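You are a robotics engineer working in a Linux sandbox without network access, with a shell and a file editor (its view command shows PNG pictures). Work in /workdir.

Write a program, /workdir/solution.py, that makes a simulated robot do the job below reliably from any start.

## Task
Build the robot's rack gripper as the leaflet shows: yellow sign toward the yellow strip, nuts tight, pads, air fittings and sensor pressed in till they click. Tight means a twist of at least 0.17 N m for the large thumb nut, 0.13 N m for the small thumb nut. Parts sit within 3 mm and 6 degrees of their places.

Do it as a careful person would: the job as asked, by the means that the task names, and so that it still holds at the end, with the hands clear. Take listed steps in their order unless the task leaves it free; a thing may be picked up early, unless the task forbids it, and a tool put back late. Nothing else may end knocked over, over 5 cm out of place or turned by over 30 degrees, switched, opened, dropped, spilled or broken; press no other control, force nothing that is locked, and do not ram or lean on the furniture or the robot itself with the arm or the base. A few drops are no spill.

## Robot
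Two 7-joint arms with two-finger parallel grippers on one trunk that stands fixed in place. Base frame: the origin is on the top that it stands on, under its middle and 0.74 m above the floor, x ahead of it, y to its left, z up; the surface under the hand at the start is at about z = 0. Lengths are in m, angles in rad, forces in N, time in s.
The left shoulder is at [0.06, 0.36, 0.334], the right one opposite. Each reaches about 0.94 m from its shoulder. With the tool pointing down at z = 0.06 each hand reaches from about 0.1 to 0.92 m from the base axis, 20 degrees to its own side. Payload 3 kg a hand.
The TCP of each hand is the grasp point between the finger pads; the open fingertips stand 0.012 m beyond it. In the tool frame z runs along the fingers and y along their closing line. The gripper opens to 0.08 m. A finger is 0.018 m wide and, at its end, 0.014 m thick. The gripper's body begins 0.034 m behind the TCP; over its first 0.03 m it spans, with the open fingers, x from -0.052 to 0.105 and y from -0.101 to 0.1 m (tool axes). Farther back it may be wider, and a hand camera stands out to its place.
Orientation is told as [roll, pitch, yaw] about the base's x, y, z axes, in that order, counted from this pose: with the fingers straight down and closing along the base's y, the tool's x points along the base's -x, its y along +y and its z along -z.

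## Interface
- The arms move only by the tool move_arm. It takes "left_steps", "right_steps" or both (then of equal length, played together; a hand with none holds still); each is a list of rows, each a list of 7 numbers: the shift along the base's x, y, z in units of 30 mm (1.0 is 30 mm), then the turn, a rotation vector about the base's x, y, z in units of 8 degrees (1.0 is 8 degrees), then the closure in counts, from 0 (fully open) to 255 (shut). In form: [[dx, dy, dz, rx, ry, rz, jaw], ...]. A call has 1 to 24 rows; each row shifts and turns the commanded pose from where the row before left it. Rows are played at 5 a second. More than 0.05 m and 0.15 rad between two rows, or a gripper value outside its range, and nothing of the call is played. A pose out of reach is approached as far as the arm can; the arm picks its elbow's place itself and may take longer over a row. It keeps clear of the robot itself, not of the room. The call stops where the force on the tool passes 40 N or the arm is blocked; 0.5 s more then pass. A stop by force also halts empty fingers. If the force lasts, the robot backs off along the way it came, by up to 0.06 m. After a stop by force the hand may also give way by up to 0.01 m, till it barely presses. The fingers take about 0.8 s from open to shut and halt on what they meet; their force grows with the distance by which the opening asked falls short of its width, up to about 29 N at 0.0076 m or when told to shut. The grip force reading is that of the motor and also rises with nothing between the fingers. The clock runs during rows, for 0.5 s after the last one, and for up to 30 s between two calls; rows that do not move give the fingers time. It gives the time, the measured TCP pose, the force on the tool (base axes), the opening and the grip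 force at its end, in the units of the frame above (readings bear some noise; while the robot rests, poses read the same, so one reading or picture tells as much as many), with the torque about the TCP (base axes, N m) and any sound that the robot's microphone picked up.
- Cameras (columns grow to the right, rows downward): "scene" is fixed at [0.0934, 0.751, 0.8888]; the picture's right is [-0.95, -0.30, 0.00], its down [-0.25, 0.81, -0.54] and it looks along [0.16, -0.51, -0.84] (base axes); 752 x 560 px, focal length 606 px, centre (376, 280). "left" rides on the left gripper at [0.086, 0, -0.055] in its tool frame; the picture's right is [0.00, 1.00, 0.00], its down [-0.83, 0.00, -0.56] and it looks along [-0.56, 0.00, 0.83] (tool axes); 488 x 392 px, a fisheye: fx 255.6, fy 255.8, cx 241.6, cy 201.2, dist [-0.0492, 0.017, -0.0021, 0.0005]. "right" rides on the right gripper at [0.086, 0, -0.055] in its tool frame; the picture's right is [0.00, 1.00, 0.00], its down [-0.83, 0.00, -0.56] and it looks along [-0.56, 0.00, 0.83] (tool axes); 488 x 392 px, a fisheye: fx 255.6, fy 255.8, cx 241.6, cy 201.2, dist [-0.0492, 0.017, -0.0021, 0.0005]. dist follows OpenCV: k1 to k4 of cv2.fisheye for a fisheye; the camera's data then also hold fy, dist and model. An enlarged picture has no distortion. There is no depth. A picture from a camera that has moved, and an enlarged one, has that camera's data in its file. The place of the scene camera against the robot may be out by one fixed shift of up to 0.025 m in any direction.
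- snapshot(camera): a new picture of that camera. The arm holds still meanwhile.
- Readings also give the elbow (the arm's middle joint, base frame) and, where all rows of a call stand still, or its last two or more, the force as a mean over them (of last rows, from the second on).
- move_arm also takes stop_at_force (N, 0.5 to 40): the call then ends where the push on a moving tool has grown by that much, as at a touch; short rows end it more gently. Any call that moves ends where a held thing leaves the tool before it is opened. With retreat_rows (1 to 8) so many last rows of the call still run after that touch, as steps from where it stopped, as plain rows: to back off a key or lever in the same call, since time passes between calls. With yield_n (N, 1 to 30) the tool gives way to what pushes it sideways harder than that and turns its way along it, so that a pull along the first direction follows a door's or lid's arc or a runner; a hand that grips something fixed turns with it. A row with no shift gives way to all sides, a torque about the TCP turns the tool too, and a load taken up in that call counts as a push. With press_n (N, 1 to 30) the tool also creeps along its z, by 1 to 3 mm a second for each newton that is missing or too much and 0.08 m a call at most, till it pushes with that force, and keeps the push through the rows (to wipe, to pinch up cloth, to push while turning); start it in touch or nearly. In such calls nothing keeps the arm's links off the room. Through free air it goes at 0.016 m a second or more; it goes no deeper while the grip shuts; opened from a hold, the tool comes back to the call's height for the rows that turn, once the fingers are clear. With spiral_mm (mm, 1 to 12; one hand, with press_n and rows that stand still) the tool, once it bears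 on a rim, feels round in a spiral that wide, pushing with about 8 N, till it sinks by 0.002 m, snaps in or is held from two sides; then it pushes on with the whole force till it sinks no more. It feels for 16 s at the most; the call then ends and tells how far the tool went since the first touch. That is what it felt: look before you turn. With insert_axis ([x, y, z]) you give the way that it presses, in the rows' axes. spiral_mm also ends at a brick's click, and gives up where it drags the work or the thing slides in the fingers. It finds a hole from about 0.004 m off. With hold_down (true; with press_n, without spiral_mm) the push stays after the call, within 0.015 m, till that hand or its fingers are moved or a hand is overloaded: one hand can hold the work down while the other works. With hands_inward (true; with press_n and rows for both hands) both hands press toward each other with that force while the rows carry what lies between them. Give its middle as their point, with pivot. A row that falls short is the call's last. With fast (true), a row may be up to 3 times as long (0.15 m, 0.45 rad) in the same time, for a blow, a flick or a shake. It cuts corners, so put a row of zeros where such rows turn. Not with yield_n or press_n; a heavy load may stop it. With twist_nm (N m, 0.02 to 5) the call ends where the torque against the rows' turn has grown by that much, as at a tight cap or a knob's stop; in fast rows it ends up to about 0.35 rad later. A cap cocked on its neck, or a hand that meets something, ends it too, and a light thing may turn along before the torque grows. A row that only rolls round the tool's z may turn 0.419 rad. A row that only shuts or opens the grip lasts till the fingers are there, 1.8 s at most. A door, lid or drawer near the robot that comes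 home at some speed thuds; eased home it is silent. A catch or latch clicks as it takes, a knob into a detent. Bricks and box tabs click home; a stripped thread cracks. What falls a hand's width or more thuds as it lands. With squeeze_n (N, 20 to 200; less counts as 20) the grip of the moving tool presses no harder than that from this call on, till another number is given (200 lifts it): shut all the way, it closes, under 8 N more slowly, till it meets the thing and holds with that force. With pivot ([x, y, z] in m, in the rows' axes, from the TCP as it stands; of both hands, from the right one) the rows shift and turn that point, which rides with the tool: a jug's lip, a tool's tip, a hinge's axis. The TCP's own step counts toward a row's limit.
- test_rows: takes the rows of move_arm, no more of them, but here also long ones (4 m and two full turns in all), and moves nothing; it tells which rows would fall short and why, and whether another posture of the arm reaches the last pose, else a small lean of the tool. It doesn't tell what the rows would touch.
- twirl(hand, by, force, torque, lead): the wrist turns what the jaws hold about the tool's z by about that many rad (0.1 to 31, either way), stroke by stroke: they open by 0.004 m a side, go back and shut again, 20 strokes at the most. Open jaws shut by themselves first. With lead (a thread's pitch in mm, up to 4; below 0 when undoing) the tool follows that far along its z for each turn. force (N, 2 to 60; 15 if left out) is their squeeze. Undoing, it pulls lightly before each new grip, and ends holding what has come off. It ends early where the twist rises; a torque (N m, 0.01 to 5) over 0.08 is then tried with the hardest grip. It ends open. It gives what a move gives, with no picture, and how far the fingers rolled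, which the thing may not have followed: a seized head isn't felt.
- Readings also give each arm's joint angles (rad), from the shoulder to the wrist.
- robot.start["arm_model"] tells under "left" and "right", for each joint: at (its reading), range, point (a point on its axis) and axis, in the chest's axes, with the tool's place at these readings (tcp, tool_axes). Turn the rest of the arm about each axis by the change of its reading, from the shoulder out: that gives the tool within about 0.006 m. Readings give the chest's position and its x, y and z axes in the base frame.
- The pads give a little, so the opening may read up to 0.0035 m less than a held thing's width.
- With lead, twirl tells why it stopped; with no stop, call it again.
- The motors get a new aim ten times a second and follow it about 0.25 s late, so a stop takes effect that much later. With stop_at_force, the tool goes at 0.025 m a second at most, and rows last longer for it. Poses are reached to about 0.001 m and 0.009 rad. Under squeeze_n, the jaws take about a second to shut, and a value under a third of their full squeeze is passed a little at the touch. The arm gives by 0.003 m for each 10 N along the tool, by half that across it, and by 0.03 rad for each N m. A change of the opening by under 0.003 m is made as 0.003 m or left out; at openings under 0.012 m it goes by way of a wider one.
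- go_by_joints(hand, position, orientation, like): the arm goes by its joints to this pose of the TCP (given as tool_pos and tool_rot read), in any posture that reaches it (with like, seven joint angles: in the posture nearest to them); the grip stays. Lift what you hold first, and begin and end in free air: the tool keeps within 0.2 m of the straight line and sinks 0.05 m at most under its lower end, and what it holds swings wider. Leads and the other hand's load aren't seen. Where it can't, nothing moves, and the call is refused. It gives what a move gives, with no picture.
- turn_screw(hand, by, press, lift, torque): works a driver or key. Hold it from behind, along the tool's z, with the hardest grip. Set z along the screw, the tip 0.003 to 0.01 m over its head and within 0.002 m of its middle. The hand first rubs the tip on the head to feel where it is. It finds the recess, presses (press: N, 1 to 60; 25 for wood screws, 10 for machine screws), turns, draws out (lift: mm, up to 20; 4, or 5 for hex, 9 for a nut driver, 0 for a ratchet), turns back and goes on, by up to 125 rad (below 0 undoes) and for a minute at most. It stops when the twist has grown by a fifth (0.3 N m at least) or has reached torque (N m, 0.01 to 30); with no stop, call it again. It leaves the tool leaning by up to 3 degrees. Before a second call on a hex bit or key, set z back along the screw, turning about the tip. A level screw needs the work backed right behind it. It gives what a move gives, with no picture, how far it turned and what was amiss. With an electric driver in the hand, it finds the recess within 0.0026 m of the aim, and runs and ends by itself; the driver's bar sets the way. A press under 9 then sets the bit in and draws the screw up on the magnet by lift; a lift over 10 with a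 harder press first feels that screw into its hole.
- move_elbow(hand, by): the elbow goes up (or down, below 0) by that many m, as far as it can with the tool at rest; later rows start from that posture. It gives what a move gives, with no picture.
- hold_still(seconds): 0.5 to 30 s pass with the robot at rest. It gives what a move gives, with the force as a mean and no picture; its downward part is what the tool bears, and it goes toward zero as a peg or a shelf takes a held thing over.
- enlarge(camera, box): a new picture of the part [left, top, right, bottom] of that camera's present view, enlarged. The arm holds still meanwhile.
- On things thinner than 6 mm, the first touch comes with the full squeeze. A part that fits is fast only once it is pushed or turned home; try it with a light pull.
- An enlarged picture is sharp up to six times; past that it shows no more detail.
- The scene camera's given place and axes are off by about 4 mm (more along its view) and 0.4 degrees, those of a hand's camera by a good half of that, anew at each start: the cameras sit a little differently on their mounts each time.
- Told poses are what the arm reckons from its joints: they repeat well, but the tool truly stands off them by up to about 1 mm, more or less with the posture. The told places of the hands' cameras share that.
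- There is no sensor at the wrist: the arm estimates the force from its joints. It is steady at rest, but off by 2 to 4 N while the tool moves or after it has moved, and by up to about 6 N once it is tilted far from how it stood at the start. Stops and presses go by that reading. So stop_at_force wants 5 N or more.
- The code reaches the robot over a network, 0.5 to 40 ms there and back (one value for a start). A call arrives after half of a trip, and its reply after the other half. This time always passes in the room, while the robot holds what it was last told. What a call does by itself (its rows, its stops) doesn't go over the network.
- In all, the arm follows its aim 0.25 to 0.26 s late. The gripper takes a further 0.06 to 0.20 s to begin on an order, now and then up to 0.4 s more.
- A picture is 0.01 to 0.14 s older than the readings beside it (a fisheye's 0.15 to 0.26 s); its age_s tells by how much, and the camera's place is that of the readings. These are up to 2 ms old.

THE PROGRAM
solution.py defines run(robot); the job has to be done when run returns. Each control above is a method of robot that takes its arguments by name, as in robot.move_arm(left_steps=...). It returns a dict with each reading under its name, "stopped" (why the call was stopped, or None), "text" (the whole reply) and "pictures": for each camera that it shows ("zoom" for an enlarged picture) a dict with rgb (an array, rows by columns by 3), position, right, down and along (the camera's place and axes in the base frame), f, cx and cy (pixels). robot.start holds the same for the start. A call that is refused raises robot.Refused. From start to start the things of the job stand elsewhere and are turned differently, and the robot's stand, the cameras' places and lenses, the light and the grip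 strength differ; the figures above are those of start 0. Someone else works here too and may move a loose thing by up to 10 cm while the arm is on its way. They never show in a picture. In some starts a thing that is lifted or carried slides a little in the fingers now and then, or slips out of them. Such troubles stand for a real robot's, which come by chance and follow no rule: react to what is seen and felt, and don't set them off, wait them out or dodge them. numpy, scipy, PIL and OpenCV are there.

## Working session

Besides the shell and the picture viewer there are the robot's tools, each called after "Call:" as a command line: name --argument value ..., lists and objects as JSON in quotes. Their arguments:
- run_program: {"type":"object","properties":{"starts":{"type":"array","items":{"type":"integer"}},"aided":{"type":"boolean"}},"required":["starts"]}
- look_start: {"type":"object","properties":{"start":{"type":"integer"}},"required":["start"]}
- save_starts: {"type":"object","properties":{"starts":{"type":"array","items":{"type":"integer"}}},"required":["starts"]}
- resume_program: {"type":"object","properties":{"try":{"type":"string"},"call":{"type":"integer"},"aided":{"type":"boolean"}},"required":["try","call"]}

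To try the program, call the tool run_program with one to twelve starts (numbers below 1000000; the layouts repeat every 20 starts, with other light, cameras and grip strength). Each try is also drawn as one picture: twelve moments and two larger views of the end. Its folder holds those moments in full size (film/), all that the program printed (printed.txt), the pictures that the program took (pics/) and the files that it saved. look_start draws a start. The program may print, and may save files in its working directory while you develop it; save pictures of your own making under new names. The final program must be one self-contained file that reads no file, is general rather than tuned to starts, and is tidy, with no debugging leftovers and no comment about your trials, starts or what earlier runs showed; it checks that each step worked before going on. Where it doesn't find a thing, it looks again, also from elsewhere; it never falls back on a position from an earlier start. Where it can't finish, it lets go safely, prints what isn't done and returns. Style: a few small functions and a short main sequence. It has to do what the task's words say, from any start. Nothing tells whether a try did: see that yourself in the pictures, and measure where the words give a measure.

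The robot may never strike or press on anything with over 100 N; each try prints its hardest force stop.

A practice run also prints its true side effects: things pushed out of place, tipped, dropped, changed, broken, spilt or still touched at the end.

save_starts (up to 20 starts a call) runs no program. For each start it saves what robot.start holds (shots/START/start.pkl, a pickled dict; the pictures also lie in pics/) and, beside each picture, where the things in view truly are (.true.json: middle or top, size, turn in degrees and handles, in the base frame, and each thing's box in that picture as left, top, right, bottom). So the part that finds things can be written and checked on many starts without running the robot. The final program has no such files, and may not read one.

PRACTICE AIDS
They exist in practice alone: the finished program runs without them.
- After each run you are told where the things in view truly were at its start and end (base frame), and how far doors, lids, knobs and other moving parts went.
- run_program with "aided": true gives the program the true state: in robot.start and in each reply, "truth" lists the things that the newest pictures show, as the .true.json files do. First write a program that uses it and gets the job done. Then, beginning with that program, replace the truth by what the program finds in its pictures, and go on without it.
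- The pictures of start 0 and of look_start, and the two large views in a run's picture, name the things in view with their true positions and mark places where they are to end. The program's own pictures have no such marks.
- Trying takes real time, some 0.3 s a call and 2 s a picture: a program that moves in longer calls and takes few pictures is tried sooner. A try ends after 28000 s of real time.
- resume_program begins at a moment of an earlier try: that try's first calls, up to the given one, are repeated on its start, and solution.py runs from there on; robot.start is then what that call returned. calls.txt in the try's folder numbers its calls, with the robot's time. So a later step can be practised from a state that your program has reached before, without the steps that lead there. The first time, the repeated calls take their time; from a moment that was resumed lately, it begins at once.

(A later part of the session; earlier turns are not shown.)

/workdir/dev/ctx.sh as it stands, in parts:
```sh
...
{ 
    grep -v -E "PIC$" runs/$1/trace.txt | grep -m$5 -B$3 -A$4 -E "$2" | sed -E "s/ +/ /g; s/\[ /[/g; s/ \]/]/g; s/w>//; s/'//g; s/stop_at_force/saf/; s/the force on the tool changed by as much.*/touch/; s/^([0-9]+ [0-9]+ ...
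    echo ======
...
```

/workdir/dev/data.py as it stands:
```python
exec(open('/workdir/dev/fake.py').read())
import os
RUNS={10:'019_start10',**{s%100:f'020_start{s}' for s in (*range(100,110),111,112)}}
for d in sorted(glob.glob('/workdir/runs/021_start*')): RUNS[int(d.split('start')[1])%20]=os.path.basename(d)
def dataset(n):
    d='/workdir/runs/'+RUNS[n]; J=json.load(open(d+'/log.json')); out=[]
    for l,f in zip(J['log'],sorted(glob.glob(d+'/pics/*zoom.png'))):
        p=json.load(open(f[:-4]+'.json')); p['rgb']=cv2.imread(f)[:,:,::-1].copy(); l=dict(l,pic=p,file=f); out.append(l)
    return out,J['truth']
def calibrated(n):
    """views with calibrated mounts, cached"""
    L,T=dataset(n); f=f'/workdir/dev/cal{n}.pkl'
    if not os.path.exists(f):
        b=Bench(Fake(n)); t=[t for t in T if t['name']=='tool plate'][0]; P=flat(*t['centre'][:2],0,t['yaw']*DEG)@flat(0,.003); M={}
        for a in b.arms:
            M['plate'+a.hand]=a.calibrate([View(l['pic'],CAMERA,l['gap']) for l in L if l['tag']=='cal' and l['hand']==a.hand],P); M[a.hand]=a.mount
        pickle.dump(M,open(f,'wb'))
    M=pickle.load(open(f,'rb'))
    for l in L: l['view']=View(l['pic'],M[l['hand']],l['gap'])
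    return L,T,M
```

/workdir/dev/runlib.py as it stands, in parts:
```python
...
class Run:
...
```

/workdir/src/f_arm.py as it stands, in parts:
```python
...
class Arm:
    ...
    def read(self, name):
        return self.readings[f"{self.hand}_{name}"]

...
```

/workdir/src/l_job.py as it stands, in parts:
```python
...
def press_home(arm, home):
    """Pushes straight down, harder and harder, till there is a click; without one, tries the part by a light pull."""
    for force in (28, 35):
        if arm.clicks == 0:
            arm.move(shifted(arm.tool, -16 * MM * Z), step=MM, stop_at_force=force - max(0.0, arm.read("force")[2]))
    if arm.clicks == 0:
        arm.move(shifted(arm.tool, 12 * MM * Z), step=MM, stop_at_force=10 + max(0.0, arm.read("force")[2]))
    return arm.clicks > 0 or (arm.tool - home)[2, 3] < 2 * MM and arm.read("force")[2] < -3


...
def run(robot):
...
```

```bash
cd /workdir && grep -E "^####" runs/025_start8/trace.txt | cut -c1-120 | tail -12; awk '/#### fasten finger pad/{c++} c>=2' runs/025_start8/trace.txt | grep -v -E "PIC$|TEST" | sed -E "s/ +/ /g; s/\[ /[/g; s/ \]/]/g; s/w>//; s/'//g; s/stop_at_force/saf/; s/the force on the tool changed by as much.*/touch/; s/^([0-9]+ [0-9]+s) [a-z_>]*>([a-z_]+>[a-z_]+) /\1 \2 /" | grep -v look_round | cut -c1-175 | head -120
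```

```text
#### fasten small thumb nut rss 687 wall 2180
#### recover Missing("the small thumb nut can't be reached as it lies") rss 687 wall 2219
#### fasten small thumb nut rss 687 wall 2252
#### recover Trouble("the small thumb nut doesn't get tight") rss 687 wall 2841
#### fasten small thumb nut rss 687 wall 2845
#### fasten finger pad rss 687 wall 2924
#### recover Missing("the finger pad isn't where it should be") rss 687 wall 3018
#### fasten finger pad rss 687 wall 3048
#### fasten finger pad rss 687 wall 3168
#### recover Missing("the finger pad isn't where it should be") rss 687 wall 3178
#### fasten finger pad rss 687 wall 3203
#### recover Trouble("the finger pad doesn't go onto its seat") rss 687 wall 3541
#### fasten finger pad rss 687 wall 3048
1675 2537s unwind>move r 8 [503.4 -330.3 360.7] y-172 t[0 0] F [1.6 1.7 0.] Tz -0.14 gap 39.4 
1676 2542s use>unwind r go_by_joints {position: [0.5097484020624774, -0.3449542417190696, 0.4139], orientation: [0, 0, 0.03344125104165583], like: [0.03344125104165583, -0.431
== next_move cpu 3.3 finger pad right cost 2.00 w27/43 pick [460.7 -352.9 16.1] y-90 t[0 40] place [468.1 -340. 19.1] y180 t[0 -30]
1679 2543s grip>stay r 1 [509.7 -345.3 413.5] y2 t[0 0] F [1.3 0.7 -0.8] Tz -0.13 gap 42.4 
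1681 2548s travel>follomove r 21 [459.9 -352.8 45.9] y-90 t[0 40] F [-1.3 3. -0.9] Tz -0.16 gap 42.4 q[-0.2 0.3 -0. 2.5 1.1 0.8 0.4] 
 check_place v167 finger pad d [0.3 -0. 0.] [-0.7 0. -0.] z 5.9 0.88 true[-1. -0.5 1.1] tilt90
1683 2550s come_down>move r 11 {saf: 12} [460.8 -353.3 16.6] y-90 t[0 40] F [-1.6 1.4 0.] Tz -0.15 gap 42.4 
1684 2552s grip>stay r 1 [460.8 -353.2 16.6] y-90 t[0 40] F [-1.6 1.6 -0.2] Tz -0.12 gap 25.6 
1685 2553s lift>move r 6 [460.1 -352.4 46.3] y-90 t[0 40] F [-0.4 0.8 -1.1] Tz -0.1 gap 25.6 
 check_hold v168 finger pad d [0.7 -0.3 -0.3] [0.6 -0.1 -0.1] z 35.4 0.92 0.93 0.93 0.92 0.85 0.85 0.47 true[-0.8 -0.1 1.7] tilt90
1688 2559s travel>follomove r 24 [465.6 -345.8 44.6] y72 t[0 -3] F [2.2 1.3 -1.3] Tz -0.1 gap 25.6 q[-0.3 0.3 0.2 2.7 -0.2 0.2 -1.1] 
1689 2563s travel>follomove r 19 [469.1 -340.5 42.1] y-180 t[0 -31] F [0.5 0.1 -0.7] Tz -0.1 gap 25.6 q[-0.8 0.6 0.8 2.3 -0.5 1. -2.7] 
 check_hold v169 finger pad d [0.2 0.2 -0.7] [-0.1 0.2 0.1] z 24.7 0.91 0.93 0.91 0.91 0.57 0.57 0.57 true[0.5 -0.7 0.9] tilt19
1691 2565s set_down>move r 5 [468.5 -339.8 27.3] y-180 t[0 -30] F [1.6 0.2 -0.1] Tz 0.01 gap 25.6 
1692 2568s lower>move r 10 {saf: 9} [468.4 -340.4 19.2] y-180 t[0 -30] F [1.6 1. 1.2] Tz -0.1 gap 25.6 STOP touch
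1693 2569s grip>stay r 1 [468.4 -340.5 19.1] y-180 t[0 -30] F [1.4 0.9 0.5] Tz -0.11 gap 42.6 
1694 2570s lift>move r 6 [468.4 -340.3 49.1] y-180 t[0 -30] F [2. -0.4 -0.7] Tz -0.37 gap 42.6 
== next_move cpu 0.1 finger pad right cost 0.00 w12/28 pick [463.8 -340. 14.5] y90 t[0 0] place [276.7 104.4 116.4] y97 t[0 0]
1697 2571s grip>stay r 1 [468.4 -340.3 49.1] y-180 t[0 -30] F [2.1 -0.5 -0.8] Tz -0.37 gap 28.6 
1699 2576s travel>follomove r 19 [464.1 -340.1 44.1] y90 t[0 0] F [1.9 1.1 0.5] Tz -0.23 gap 28.6 q[-0.6 0.3 0.5 2.6 -0.6 0.2 -1.] 
 check_place v170 finger pad d [1. -1.2 0.1] [-0. -0.1 0.1] z 0.1 0.86 true[0.3 1.2 -0.] tilt0
1701 2579s come_down>move r 11 {saf: 12} [464.2 -341.3 14.5] y90 t[0 0] F [2.4 1.9 -0.5] Tz -0.22 gap 28.6 
1702 2580s grip>stay r 1 [464.2 -341.3 14.5] y90 t[0 0] F [2.3 2. -0.6] Tz -0.21 gap 12.2 
1703 2581s lift>move r 6 [464.5 -340.9 44.4] y90 t[0 0] F [1.8 1.1 -1.2] Tz -0.18 gap 12.2 
 check_hold v171 finger pad d [0.4 0.9 0.3] [-1.7 0.2 0.] z 30.3 0.91 0.91 0.91 0.75 0.74 0.65 0.8 true[-0.9 -0.1 -0.3] tilt0
1706 2587s travel>follomove r 22 [276.1 103.6 148.8] y97 t[0 -2] F [1.7 1.6 -0.5] Tz -0.14 gap 12.2 q[0.1 0.4 1. 2.4 -0.5 0.6 -0.2] 
 check_work v172 work d [2.4 -1.4 -0.3] [0. 0. -1.2] z -0.7 0.78 true[-0.5 -0.3 1.2] tilt0
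1708 2591s line_up>move r 6 {saf: 15} [279.5 103. 141.1] y95 t[0 -1] F [0.8 2.2 -1.4] Tz -0.2 gap 12.6 
 check_hold v173 finger pad d [0.3 0.1 -0.6] [0. 0.1 0.2] z 126.9 0.9 0.89 0.68 0.72 0.84 0.59 0.71 true[-0.8 -0.2 0.2] tilt1
 check_work v173 work d [-0.2 0. 0.3] [0. 0. -0.2] z -0.4 0.82 true[-0.3 -0.3 0.9] tilt0
1710 2595s line_up>move r 5 {saf: 15} [278.3 103.2 135.4] y95 t[0 -2] F [1.3 1.3 -0.8] Tz -0.23 gap 12.6 
 check_hold v174 finger pad d [0.1 0.1 -0.2] [-0.2 -0.1 0.1] z 121.5 0.92 0.92 0.65 0.8 0.92 0.92 0.72 true[-0.4 -0.4 0.5] tilt2
 check_work v174 work d [-0.3 0. -0.2] [0. 0. 0.] z -0.6 0.82 true[0. -0.3 1.1] tilt0
1712 2598s settle>move r 4 [278.3 103.2 134.5] y94 t[-1 -2] F [1.1 1.7 0.] Tz 0.0 gap 12.6 
1713 2600s settle>move r 4 [278.6 103.8 134.4] y95 t[0 -1] F [1.4 1.3 -0.3] Tz -0.22 gap 12.6 
1714 2601s lower>move r 15 {saf: 9} [278.8 104. 133.1] y95 t[0 -1] F [1.7 1.6 0.4] Tz -0.19 gap 12.6 STOP touch
1715 2602s lower>move r 14 {saf: 9} [278.8 104.1 133.1] y95 t[0 -1] F [1.4 1.7 0.5] Tz -0.22 gap 12.6 STOP touch
1716 2608s slide_on>stay r 3 {press_n: 8, spiral_mm: 4, insert_axis: [0, 0, -1]} [278.6 103. 118.4] y95 t[0 -2] F [2.1 0.3 0.4] Tz -0.07 gap 12.6 the right tool went since the
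1717 2611s press_home>move r 19 {saf: 27.6} [278.3 102.8 117.] y95 t[0 -2] F [2. 3.4 -0.7] Tz -0.09 gap 12.6 heard: snap STOP touch
1718 2612s grip>stay r 1 [278.3 102.7 117.] y95 t[0 -2] F [1.6 1.1 -0.3] Tz -0.14 gap 29.6 
1719 2614s lift>move r 6 [278.6 102.5 146.8] y95 t[0 -2] F [1.9 0.4 -1.3] Tz -0.22 gap 29.6 
#### fasten finger pad rss 687 wall 3168
1720 2617s unwind>move r 8 [278.4 102.8 359.6] y95 t[0 -2] F [0.7 1.6 -0.7] Tz -0.08 gap 29.6 
1721 2620s use>unwind r go_by_joints {position: [0.4400802799154496, -0.11908719249613667, 0.4139], orientation: [0, 0, 0.5649360393178657], like: [0.5649360393178657, -0.4314
== next_move cpu 1.0 finger pad right cost 3.03 w27/43 pick [520. -242.8 22.2] y-24 t[15 1] place [498.4 -342.8 15.3] y60 t[0 -25]
1724 2620s grip>stay r 1 [440. -119.3 413.9] y32 t[0 0] F [0. 0.6 0.4] Tz -0.22 gap 42.6 
1726 2624s travel>follomove r 14 [519.8 -242.4 56.8] y-24 t[16 1] F [0.4 1.6 -0.8] Tz 0.0 gap 42.6 q[0.3 0.4 0. 2.5 0.9 0.2 -0.2] 
 check_place v175 finger pad d [0. 0. 0.] [0. 0. 0.] z 17.2 0.23 true[-3. 5. -6.] tilt90
#### recover Missing("the finger pad isnt where it should be") rss 687 wall 3178
1728 2625s lift>move l 4 [249.9 679.9 418.6] y45 t[0 0] F [-0.8 -0.8 1.7] Tz 0.12 gap 39.7 
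1729 2626s grip>stay l 1 [249.9 679.9 418.6] y45 t[0 0] F [-0.5 -0.5 1.8] Tz 0.12 gap 39.7 
1730 2627s lift>move r 4 [519.9 -242.5 56.9] y-24 t[16 1] F [0.6 1.6 -1.] Tz 0.0 gap 42.6 
1731 2628s grip>stay r 1 [519.9 -242.5 56.8] y-24 t[16 1] F [0.5 1.7 -0.8] Tz 0.0 gap 39.7 
== recognise cpu 3.2 finger pad [517. -234.4 6.2] tilt91 true[-0. -0.6 0.8] tilt90
#### fasten finger pad rss 687 wall 3203
== next_move cpu 0.8 finger pad right cost 2.22 w27/43 pick [515.9 -233.9 13.2] y155 t[0 1] place [500.9 -339.5 13.3] y30 t[0 0]
1746 2650s grip>stay r 1 [561.7 -225.8 151.8] y-161 t[0 0] F [0.9 1.9 -1.2] Tz -0.22 gap 42.6 
1748 2652s travel>follomove r 11 [515.7 -233.6 43.1] y155 t[0 1] F [2.5 0.1 -0.3] Tz -0.28 gap 42.6 q[0.3 0.4 -0.1 2.5 0. 0.3 -2.5] 
 check_place v180 finger pad d [-0.3 -0. 0.1] [-0.3 -0.6 -0.3] z 6.6 0.73 true[0.3 -0.6 0.7] tilt90
1750 2655s come_down>move r 11 {saf: 12} [515.9 -233.6 13.5] y154 t[0 2] F [0.7 0.9 -0.2] Tz -0.28 gap 42.6 
1751 2656s grip>stay r 1 [515.9 -233.6 13.4] y154 t[0 2] F [0.9 0.9 -0.2] Tz -0.29 gap 25.8 
1752 2658s lift>move r 6 [516. -234.2 43.3] y154 t[0 2] F [0.7 1.1 0.3] Tz -0.23 gap 25.8 
 check_hold v181 finger pad d [-0.7 0.6 -0.1] [2.1 4.5 -0.2] z 35.6 0.62 0.5 0.5 0.62 0.41 0.41 0.5 true[0.7 -0.9 0.9] tilt90
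1755 2664s travel>follomove r 23 [500.5 -339.7 37.7] y30 t[0 5] F [2.9 1.9 -1.8] Tz -0.31 gap 25.8 q[0.7 0.4 -0.6 2.5 0.5 0.4 -0.8] 
 check_hold v182 finger pad d [-0.3 0.6 -0.] [-2.6 4.4 -0.1] z 31.8 0.61 0.66 0.4 0.61 0.49 0.41 0.66 true[-0.6 -0.7 1.] tilt87
1757 2666s set_down>move r 5 [499.9 -339.8 20.1] y31 t[0 0] F [2.3 1.6 0.7] Tz -0.07 gap 25.8 
1758 2668s lower>move r 10 {saf: 9} [500.5 -340.8 13.4] y30 t[0 0] F [2. 1.3 -0.2] Tz -0.1 gap 25.8 STOP touch
1759 2668s grip>stay r 1 [500.5 -340.8 13.4] y30 t[0 0] F [1.9 1.5 -0.3] Tz -0.1 gap 42.7 
1760 2670s lift>move r 6 [500.4 -340.9 43.1] y30 t[0 0] F [1.4 2.1 -1.2] Tz -0.09 gap 42.7 
== next_move cpu 0.4 finger pad right cost 1.98 w27/43 pick [503.8 -337.8 16.5] y30 t[0 40] place [535.9 -247. 19.1] y60 t[0 -30]
1763 2671s grip>stay r 1 [500.4 -340.9 43.] y30 t[0 0] F [1.3 2. -1.2] Tz -0.09 gap 42.7 
1765 2674s travel>follomove r 13 [504.2 -338. 46.5] y30 t[0 40] F [1.5 -0.6 -0.1] Tz -0.35 gap 42.7 q[0.8 0.7 -0.6 2.1 0.1 1.2 -0.5] 
 check_place v183 finger pad d [0.3 -0.5 0.1] [0.8 -1.3 0.4] z 6.1 0.85 true[-0.3 -0.5 0.6] tilt90
1767 2677s come_down>move r 11 {saf: 12} [504.1 -338.6 16.8] y30 t[0 39] F [1.6 0.7 0.4] Tz -0.19 gap 42.7 
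1768 2678s grip>stay r 1 [504.1 -338.6 16.8] y30 t[0 39] F [1.4 0.6 0.5] Tz -0.2 gap 25.6 
1769 2680s lift>move r 6 [504.4 -338.7 46.8] y30 t[0 39] F [1.1 0. -0.5] Tz -0.42 gap 25.6 
 check_hold v184 finger pad d [-0.2 0.4 -0.4] [-0.6 1. 0.1] z 36.0 0.82 0.82 0.82 0.82 0.82 0.82 0.82 true[-0.5 -0.5 1.] tilt90
1772 2684s travel>follomove r 15 [535.4 -247.3 44.7] y60 t[0 -31] F [-0.4 2.9 0.2] Tz -0.28 gap 25.6 q[-0.2 0.5 0.4 2.4 1.6 0.2 -2.4] 
 check_hold v185 finger pad d [0. 0.4 -0.5] [0.2 -0. 0.] z 27.0 0.8 0.8 0.8 0.8 0.83 0.83 0.8 true[-0.5 -0.2 0.7] tilt160
1774 2686s set_down>move r 5 [535.5 -247.3 27.3] y60 t[0 -31] F [0.6 2.8 0.2] Tz -0.17 gap 25.6 
1775 2688s lower>move r 10 {saf: 9} [536.6 -247.4 19.7] y60 t[0 -31] F [-1.1 1.7 0.9] Tz -0.07 gap 25.6 STOP touch
1776 2689s grip>stay r 1 [536.6 -247.4 19.6] y60 t[0 -31] F [-0.9 2.1 -0.3] Tz -0.08 gap 42.6 
1777 2691s lift>move r 6 [536.1 -247.1 49.6] y60 t[0 -31] F [-0.5 2.4 -0.1] Tz -0.14 gap 42.6 
== next_move cpu 0.0 finger pad right cost 0.00 w12/28 pick [538.1 -243.3 14.5] y150 t[0 0] place [387.9 114.7 116.2] y96 t[0 0]
1780 2692s grip>stay r 1 [536. -247.1 49.6] y60 t[0 -31] F [-0.4 2.4 0.] Tz -0.13 gap 28.6 
1782 2696s travel>follomove r 19 [538.9 -244. 44.3] y150 t[0 0] F [0.7 0.8 -0.4] Tz -0.17 gap 28.6 q[0.1 0.4 0.1 2.4 -0.2 0.3 -2.3] 
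 check_place v186 finger pad d [0.7 -0.2 -0.1] [-0.1 0.9 0.3] z -0.1 0.89 
1784 2699s come_down>move r 11 {saf: 12} [538.6 -242.8 14.8] y150 t[0 0] F [1. 0.4 -0.8] Tz -0.03 gap 28.6 
1785 2701s settle>move r 4 [539.1 -243.7 14.7] y150 t[1 -1] F [1.7 0.1 -1.7] Tz 0.0 gap 28.6 
1786 2702s grip>stay r 1 [539.1 -243.7 14.6] y150 t[1 -1] F [1.7 0. -1.6] Tz -0.01 gap 12.2 
1787 2703s lift>move r 6 [538.7 -243.8 44.2] y150 t[1 -1] F [2. 0.7 -0.8] Tz -0.25 gap 12.2 
 check_hold v187 finger pad d [0. 0.9 -0.1] [-0. -0.2 -0.2] z 29.4 0.88 0.85 0.85 0.77 0.65 0.65 0.86 true[-0.4 -1.2 0.7] tilt180
1790 2709s travel>follomove r 21 [388.1 113.4 149.3] y96 t[0 0] F [1.6 0.7 -1.1] Tz -0.26 gap 12.2 q[0.5 0.4 0.5 2.1 -0.2 0.7 -0.5] 
 check_work v188 work d [0.6 -0.5 0.1] [0. 0. 0.1] z -0.4 0.8 true[-0.5 0.2 0.9] tilt0
1792 2712s line_up>move r 5 {saf: 15} [388.9 113.4 141.7] y96 t[0 0] F [2.6 1. -0.2] Tz -0.15 gap 12.2 
 check_hold v189 finger pad d [-0. -0.1 -0.6] [0.1 0.3 -0.1] z 127.0 0.88 0.84 0.67 0.79 0.7 0.7 0.85 true[0.1 -0.3 0.1] tilt179
 check_work v189 work d [-0.5 0.1 -0.4] [0. 0. 0.] z -0.9 0.85 true[-0.1 0.1 1.4] tilt0
1794 2715s line_up>move r 5 {saf: 15} [388.1 114. 136.2] y96 t[0 0] F [1.5 1.5 -0.6] Tz -0.16 gap 12.2 
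 check_hold v190 finger pad d [0.3 0.2 -0.2] [-0.1 -0. 0.] z 121.8 0.88 0.83 0.83 0.88 0.75 0.67 0.85 true[-0.3 -1.2 0.3] tilt179
 check_work v190 work d [0.1 0.2 0.3] [0. 0. -0.] z -0.6 0.83 true[-0.2 -0. 1.1] tilt0
1796 2719s settle>move r 4 [388.1 114.3 134.8] y97 t[0 0] F [1.1 2.1 -0.5] Tz -0.17 gap 12.2 
1797 2721s lower>move r 15 {saf: 9} [388.6 114.8 133.3] y97 t[0 0] F [2.1 1.2 -0.1] Tz -0.06 gap 12.2 STOP touch
1798 2722s lower>move r 14 {saf: 9} [388.4 114.8 133.3] y96 t[0 0] F [1.6 0.6 0.8] Tz -0.15 gap 12.2 STOP touch
1799 2739s slide_on>stay r 3 {press_n: 8, spiral_mm: 4, insert_axis: [0, 0, -1]} [388.2 114.8 133.] y96 t[0 0] F [5. -2.3 9.] Tz -0.09 gap 12.2 the right tool went since the f
1800 2741s lower>move r 14 {saf: 9} [387.4 115.6 133.4] y97 t[0 0] F [2.7 0.5 1.5] Tz -0.19 gap 12.2 STOP touch
1801 2742s lower>move r 14 {saf: 9} [386.9 115.6 133.3] y97 t[0 0] F [1.8 0.7 1.4] Tz -0.18 gap 12.2 STOP touch
1802 2744s put_on>move r 5 [386.7 115.2 139.3] y97 t[0 0] F [2.7 1.4 -0.3] Tz -0.25 gap 12.2 
1804 2745s travel>follomove r 5 [387.2 114.5 148.5] y97 t[0 0] F [2.6 1.5 -1.4] Tz -0.2 gap 12.2 q[0.5 0.4 0.5 2.1 -0.3 0.7 -0.5] 
 check_work v191 work d [0.3 -0.3 0.3] [0. 0. -0.] z -0.4 0.79 true[-0.4 0.3 0.9] tilt0
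1806 2748s line_up>move r 5 {saf: 15} [389.1 114. 142.5] y97 t[0 0] F [3. 1. 0.2] Tz -0.14 gap 12.2 
 check_hold v192 finger pad d [0.2 0.1 -0.4] [0.2 0.1 0.] z 127.9 0.89 0.84 0.68 0.83 0.71 0.7 0.85 true[-0.2 -1.1 0.2] tilt179
 check_work v192 work d [-0.4 0.5 -0.2] [0. 0. 0.] z -0.6 0.85 true[-0.1 -0.1 1.1] tilt0
1808 2752s line_up>move r 5 {saf: 15} [388.4 114.4 136.2] y97 t[0 0] F [1.8 1.2 -0.7] Tz -0.06 gap 12.2 
 check_hold v193 finger pad d [0.2 0.3 -0.5] [0. 0. -0.] z 121.5 0.89 0.83 0.83 0.86 0.78 0.66 0.84 true[-0.5 -0.7 0.5] tilt179
 check_work v193 work d [0.1 0.2 -0.1] [0. 0. 0.] z -0.7 0.84 true[-0.2 -0.3 1.2] tilt0
1810 2755s settle>move r 4 [387.5 113.9 134.9] y97 t[0 0] F [1. 1.4 -0.4] Tz -0.1 gap 12.2 
1811 2756s settle>move r 4 [388.1 115.4 134.9] y97 t[0 0] F [1.5 1.4 -0.5] Tz -0.16 gap 12.2 
1812 2758s settle>move r 4 [387.9 114.3 134.6] y97 t[0 0] F [0.8 1.3 -0.1] Tz -0.11 gap 12.2 
1813 2760s lower>move r 15 {saf: 9} [388.4 114.8 133.2] y97 t[0 0] F [1.5 0.7 0.9] Tz -0.13 gap 12.2 STOP touch
```

```bash
cd /workdir && cat dev/runlib.py dev/mt.py; cat src/e_vision.py
```

```text
_n=__name__; __name__='x'; exec(open('/workdir/dev/p1.py').read()); __name__=_n
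import re
class Run:
    def __init__(s,name):
        s.d='/workdir/runs/'+name; s.S=pickle.load(open(s.d+'/states.pkl','rb')); s.files=sorted(glob.glob(s.d+'/pics/*zoom.png'),key=lambda f:int(os.path.basename(f).split('_')[0]))
        s.pics=[]; gap={'l':.08,'r':.08}; hand='r'
        for l in open(s.d+'/trace.txt'):
            m=re.match(r'\d+ \d+s \S+ ([lr]) .* gap ([-\d.]+)',l)
            if m: hand=m[1]; gap[hand]=float(m[2])/1000
            if l.rstrip().endswith('PIC'): s.pics.append((hand,gap[hand],int(l.split()[0])))
    def state(s,call): return ([x for x in s.S if x['call']<=call] or s.S[:1])[-1]
    def view(s,k):
        f=s.files[k-1]; p=json.load(open(f[:-4]+'.json')); p['rgb']=cv2.imread(f)[:,:,::-1].copy(); h,g,c=s.pics[k-1]
        return View(p,s.state(c)['mounts'][h=='r'],g)
    def bench(s,i,n):
        b=Bench(Fake(n)); st=s.S[i]
        for name,at,f,rec in st['things']:
            t=Thing(KINDS.get(name) or (WALL if name=='wall' else Kind(name,Shape(*rec,spacing=10))),at); t.fitted=f; b.things.append(t)
            if name=='tool plate': b.things.remove(b.plate); b.plate=t
        b.add_to_work(b.plate)
        for a,m in zip(b.arms,st['mounts']): a.mount=m
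        b.busy=b.arms[st['busy']=='right']; return b
import sys,cv2,numpy as np
# mt.py out cols scale files...
out,cols,sc=sys.argv[1],int(sys.argv[2]),float(sys.argv[3])
ims=[cv2.imread(f) for f in sys.argv[4:]]
ims=[cv2.resize(i,None,fx=sc,fy=sc,interpolation=cv2.INTER_AREA if sc<1 else cv2.INTER_CUBIC) for i in ims]
h=max(i.shape[0] for i in ims); w=max(i.shape[1] for i in ims)
rows=(len(ims)+cols-1)//cols
M=np.zeros((h*rows,w*cols,3),np.uint8)
for k,i in enumerate(ims):
    M[k//cols*h:k//cols*h+i.shape[0],k%cols*w:k%cols*w+i.shape[1]]=i
    cv2.putText(M,sys.argv[4+k].split('/')[-1][:-4],(k%cols*w+3,k//cols*h+14),0,0.45,(255,0,255),1)
cv2.imwrite(out,M)

# ---------------------------------------------------------------- pictures

BORDER = 110
CAMERA_SLANT = 34.2 * DEG
CAMERA = pose((0.0855, 0, -0.0545), turn(Y * -CAMERA_SLANT) @ turn(Z * 90 * DEG))


class View:
    """An enlarged picture, the poses of its camera and tool, and the things known to stand in the way."""

    def __init__(self, picture, mount, gap):
        self.image = cv2.GaussianBlur(picture["rgb"].astype(np.float32), (0, 0), 0.7)
        self.focal, self.centre = picture["f"], np.array([picture["cx"], picture["cy"]])
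        self.size = np.array(self.image.shape[1::-1])
        axes = Rotation.from_matrix(np.array([picture[axis] for axis in ("right", "down", "along")]).T).as_matrix()
        self.tool = pose(picture["position"], axes) @ inverse(CAMERA)
        self.camera, self.clue_maps = self.tool @ mount, {}
        jaws = [self.tool @ flat(0, side * gap / 2, 0, (1 - side) * 90 * DEG) for side in SIDES]
        self.screens = [(PALM, self.tool, MM)] + [(JAW, at, 0.5 * MM) for at in jaws]

    @property
    def eye(self):
        return self.camera[:3, 3]

    def behind(self, things):
        """The same view, with these things known to stand in the way."""
        view = copy(self)
        view.screens = self.screens + [(thing.shape, thing.at, 0.5 * MM) for thing in things]
        return view

    def project(self, points):
        local = (points - self.eye) @ self.camera[:3, :3]
        depth = np.maximum(local[..., 2:], 1e-3)
        return self.centre + self.focal * local[..., :2] / depth, depth

    def rays(self, pixels):
        plane = (pixels - self.centre) / self.focal
        return np.concatenate([plane, np.ones_like(plane[..., :1])], -1) @ self.camera[:3, :3].T

    def on_level(self, pixels, z):
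        rays = self.rays(pixels)
        return self.eye + rays * (z - self.eye[2]) / np.minimum(rays[..., 2:], -1e-3)

    def pixel_size(self, point):
        return float(self.project(point)[1][0]) / self.focal

    def frames(self, points, border=3):
        pixels = self.project(points)[0]
        return ((pixels > border) & (pixels < self.size - 1 - border)).all(-1)

    def sees(self, points):
        clear = self.frames(points)
        for shape, at, margin in self.screens:
            back = inverse(at)
            middle, rays = carry(at, shape.middle) - self.eye, unit(points - self.eye)
            near = clear & (norm(np.cross(rays, middle)) < shape.radius + 2 * MM)
            if near.any():
                clear[near] = ~shape.hides(carry(back, points[near]), carry(back, self.eye), margin)
        return clear

    def colours(self, pixels):
        pixels = pixels.astype(np.float32)
        return cv2.remap(self.image, pixels[..., 0], pixels[..., 1], cv2.INTER_LINEAR, borderMode=cv2.BORDER_REPLICATE)

    @cached_property
    def tints(self):
        """How much each pixel is of each tint, from 0 to 1."""
        hue, saturation, value = cv2.split(cv2.cvtColor(self.image, cv2.COLOR_RGB2HSV))
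        vivid = np.clip((saturation - 0.28) / 0.12, 0, 1) * np.clip((value - 12) / 12, 0, 1)
        maps = [vivid * np.clip(2.5 - 2 * abs((hue - middle + 180) % 360 - 180) / width, 0, 1) for middle, width in HUES.values()]
        return np.array(maps + [(1 - vivid) * np.clip(4.5 - 7 * value / np.percentile(value, 75), 0, 1)])

    @cached_property
    def edges(self):
        """The strength of the edge at each pixel, from 0 to 1, and the heading of its normal."""
        slopes = sum(factor * cv2.Sobel(self.image, -1, *order) for factor, order in ((1, (1, 0)), (1j, (0, 1)))) / 4
        contrast = norm(slopes) / (self.image.mean(-1) + 40)
        return contrast ** 2 / (contrast ** 2 + 0.12 ** 2), np.angle((slopes ** 2).sum(-1)) / 2

    def clues(self, slack):
        """Maps that speak for (up to 100) or against (-100) each tint and an edge of each heading, within slack pixels."""
        if slack not in self.clue_maps:
            strength, angle = self.edges
            disc = cv2.getStructuringElement(cv2.MORPH_ELLIPSE, (2 * slack + 1,) * 2)
            maps = [cv2.dilate(strength * (np.cos(2 * angle - way * np.pi / 4) > 0.75), disc) for way in range(8)]
            maps = np.array([cv2.GaussianBlur(layer, (0, 0), 0.6 * slack) for layer in (*self.tints, *maps)])
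            self.clue_maps[slack] = np.pad((200 * maps - 100).astype(np.int8), ((0, 0), (BORDER,) * 2, (BORDER,) * 2))
        return self.clue_maps[slack]

    def find_edges(self, points, tangents, reach):
        """Looks across each projected edge point: pixel normals, offsets of the edges found, and their strength."""
        pixels = self.project(points)[0]
        along = self.project(points + 1e-4 * tangents)[0] - pixels
        along = unit(along)
        normals = along[:, ::-1] * (1, -1)
        steps = np.arange(-int(reach) - 3, int(reach) + 4)
        lines = pixels[:, None] + steps[:, None] * normals[:, None]
        profile = sum(self.colours(lines + shift * along[:, None]) for shift in (-2, 0, 2)) / 3
        slope = norm(profile[:, 2:] - profile[:, :-2])
        contrast = slope[:, 1:-1] / (profile[:, 2:-2].mean(-1) + 40)
        peak = (slope[:, 1:-1] >= slope[:, 2:]) & (slope[:, 1:-1] >= slope[:, :-2])
        strength = peak * contrast ** 2 / (contrast ** 2 + 0.09 ** 2)
        best = (strength * np.exp(-0.7 * (steps[2:-2] / reach) ** 2)).argmax(1)
        rows = np.arange(len(best))
        before, top, after = (slope[rows, best + k] for k in range(3))
        offset = steps[best + 2] + np.clip((after - before) / np.maximum(2 * (2 * top - before - after), 1e-6), -1, 1)
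        return normals, offset, strength[rows, best]


def visible_edges(shape, at, view):
    if not view.frames(carry(at, shape.edge[::5])).any():
        return np.zeros((0, 3)), np.zeros((0, 3)), np.zeros(0)
    drawn = shape.edges_from(carry(inverse(at), view.eye))
    drawn = drawn[view.sees(carry(at, shape.edge[drawn]))]
    points, tangents = carry(at, shape.edge[drawn]), shape.tangent[drawn] @ at[:3, :3].T
    return points, tangents, shape.length[drawn] * norm(np.cross(tangents, unit(points - view.eye)))


def edge_equations(shape, at, view, reach, pivot):
    """Weighted equations for the small shift and turn about the pivot that lay the shape's edges on the picture's."""
    points, tangents, lengths = visible_edges(shape, at, view)
    if not len(points):
        return np.zeros((0, 6)), np.zeros(0)
    pixel = view.pixel_size(carry(at, shape.middle))
    reach = np.clip(reach / pixel, 1.5, 40)
    normals, offset, strength = view.find_edges(points, tangents, reach)
    pixels, depth = view.project(points)
    slant = -dot(normals, pixels - view.centre)[:, None] / view.focal
    pull = (np.hstack([normals, slant]) * view.focal / depth) @ view.camera[:3, :3].T
    weight = np.sqrt(strength * lengths / (8 * MM) / (1 + (2.5 * offset / reach) ** 2) ** 2)
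    weight = weight / np.hypot(0.4, 0.1 * MM / pixel)
    table = np.column_stack([pull, np.cross(points - pivot, pull), offset]) * weight[:, None]
    if shape.radius < SMALL:  # its size in the picture tells little of its distance
        growth = 0.015 * table[:, :3] @ (pivot - view.eye)
        table -= (1 - 1 / np.hypot(1, norm(growth))) * np.outer(unit(growth), unit(growth) @ table)
    return table[:, :6], table[:, 6]


def nudged(at, step, pivot):
    rotation = turn(step[3:])
    return pose(pivot + step[:3] - rotation @ pivot, rotation) @ at


def fit(shape, at, views, reach=3 * MM, doubt=None, rounds=9, start=None):
    """Refines a pose. doubt: how far it may be off, along and about the base's axes, or that as an information matrix."""
    doubt = np.array((0.02,) * 3 + (0.5,) * 3 if doubt is None else doubt)
    prior = np.diag(doubt ** -2.0) if doubt.ndim == 1 else doubt
    expected, at = at, at if start is None else start
    for reach in np.geomspace(reach, 0.35 * MM, rounds):
        pivot = carry(at, shape.middle)
        rows, values = map(np.concatenate, zip(*[edge_equations(shape, at, view, reach, pivot) for view in views]))
        back = np.concatenate([carry(expected, shape.middle) - pivot, turn_between(at, expected)])
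        at = nudged(at, np.linalg.solve(rows.T @ rows + prior, rows.T @ values + prior @ back), pivot)
    return at


def evidence(shape, at, view):
    """How much of a shape's edges and colours is in sight, and how much of that the picture bears out."""
    points, tangents, lengths = visible_edges(shape, at, view)
    if not len(points):
        return np.zeros(2)
    reach = max(1.5, 0.6 * MM / view.pixel_size(carry(at, shape.middle)))
    _, offset, strength = view.find_edges(points, tangents, reach)
    eye = carry(inverse(at), view.eye)
    skin = shape.tinted_from(eye)
    skin = skin[view.sees(carry(at, shape.skin[skin]))]
    columns, rows = np.round(view.project(carry(at, shape.skin[skin]))[0]).astype(int).T
    weights = np.concatenate([lengths, 0.4 * shape.patch * dot(shape.normal[skin], unit(eye - shape.skin[skin]))])
    found = np.concatenate([strength * np.exp(-0.7 * (offset / reach) ** 2), view.tints[shape.tint[skin], rows, columns]])
    return np.array([weights.sum(), weights @ found])


def share_borne_out(shape, at, view):
    seen, found = evidence(shape, at, view)
    return found / max(seen, 1e-6)


def rough_scores(kind, stances, places, view):
    """How well the picture agrees with a thing in each stance (rows) at each of some near places (columns)."""
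    middle = places.mean(0)
    directions = np.round(7 * unit(view.eye - middle) @ stances[:, :3, :3]).astype(int)
    directions, which = np.unique(directions, axis=0, return_inverse=True)
    sketches = np.array([kind.shape.sketch(tuple(direction)) for direction in directions])[which.ravel()]
    points = carry(stances, sketches[..., :3]) + middle
    pixels = view.project(points)[0]
    along = view.project(points + 1e-4 * sketches[..., 3:6] @ np.swapaxes(stances[:, :3, :3], 1, 2))[0] - pixels
    layer = np.where(sketches[..., 6] < 0, len(TINTS) + np.round(heading(along) * 8 / np.pi + 4) % 8, sketches[..., 6])
    clues = view.clues(int(max(1, round(0.6 * kind.step / view.pixel_size(middle)))))
    strides, lift = (1, clues.shape[2]), Z * kind.shape.middle[2] * 0.7
    firsts = (layer * clues[0].size + (np.round(pixels).clip(-BORDER, view.size + BORDER) + BORDER) @ strides).astype(np.int32)
    shifts = (np.round(view.project(places + lift)[0] - view.project(middle + lift)[0]) @ strides).astype(np.int32)
    total = np.zeros((len(stances), len(places)), np.int16)
    for first in firsts.T:
        total += clues.take(first[:, None] + shifts, mode="clip")
    return total * sketches[:, :1, 7] / 100


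def best_of(values, count):
    return np.argsort(-values, kind="stable")[:count]


def apart(kind, one, other):
    """How far a thing's points lie between two poses, at most."""
    probes = kind.shape.middle + 0.6 * kind.shape.radius * np.array([X / 2, Y / 2, Z, -Z] if kind.small else [X, -X, Y])
    return norm(carry(one @ kind.twins, probes) - carry(other, probes)).max(-1).min()


def guesses(kind, views, places, count):
    """The likeliest unlike poses of a thing whose foot is at one of the places."""
    cells = np.floor(places[:, :2] / (14 * kind.step)) @ (1, 1000)
    found, chosen = [], []
    for cell in np.unique(cells):
        stances, near = kind.stances, places[cells == cell]
        scores = rough_scores(kind, stances, near, views[0])
        stances, near = stances[best_of(scores.max(1), 400)], near[best_of(scores.max(0), 150)]
        scores = sum(rough_scores(kind, stances, near, view) for view in views)
        found += [(scores[row].max(), shifted(stances[row], near[scores[row].argmax()])) for row in best_of(scores.max(1), 60)]
    for _, at in sorted(found, key=lambda guess: -guess[0]):
        if len(chosen) < count and all(apart(kind, at, other) > 2.2 * kind.step for other in chosen):
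            chosen.append(at)
    return chosen
```

```bash
cd /workdir && cat > /tmp/p.py <<'E'
exec(open('/workdir/dev/runlib.py').read())
R=Run('025_start8')
fs=[R.files[k-1] for k in (175,176,177,178,179,180,181,183,184,185,186,187)]
import subprocess; subprocess.run(['python3','dev/mt.py','/tmp/m.png','4','0.9',*fs])
E
python3 /tmp/p.py; head -20 dev/p1.py
```

```text
exec(open('/workdir/dev/data.py').read())
def draw(v,items,f=None):
    im=np.clip(v.image[:,:,::-1]*1.2,0,255).astype(np.uint8).copy()
    for shape,at in items:
        for p in v.project(visible_edges(shape,at,v)[0])[0]: cv2.circle(im,tuple(np.round(p*16).astype(int)),8,(255,0,255),-1,cv2.LINE_AA,4)
    if f: cv2.imwrite(f,im)
    return im
if __name__=='__main__':
  for n in map(int,sys.argv[1:]):
    L,T=dataset(n); V=[View(l['pic'],CAMERA,l['gap']) for l in L[:4]]
    for name,z,vs in (('tool plate',0,[1]),('finger parts board',0,[0,1]),('gripper body board',0,[3]),('adapter plate',.018,[3]),('gripper body',.011,[3]),('gripper leaflet',0,[2])):
        k=KINDS[name]; t0=time.time(); res=[]
        for i in vs:
            v=V[i]; P=grid(np.arange(0.1,0.75,k.step),np.arange(-0.45,0.7,k.step),[z]); P=P[v.frames(P)]
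            for s,at in guesses(k,[v],P,4):
                at=fit(k.shape,at,[v],1.2*k.step,(.02,.02,.001,.002,.002,.2)); e=evidence(k.shape,at,v); res.append((2*e[1]-e[0],e[1]/max(e[0],1e-9),s,at))
        res.sort(key=lambda r:-r[0]); t=[t for t in T if t['name']==name][0]; at=res[0][3]
        other=[r for r in res if apart(k,r[3],at)>0.02]
        print(n,f"{name:20s} {time.time()-t0:.1f}s d",((carry(at,k.shape.middle)-t['centre'])*1000).round(),round(wrap(heading(at[:,0])-t['yaw']*DEG)/DEG),np.array(res[0][:3]),np.array(other[0][:3]) if other else '')
def crop(v,shape,at,size=300,span=None):
```

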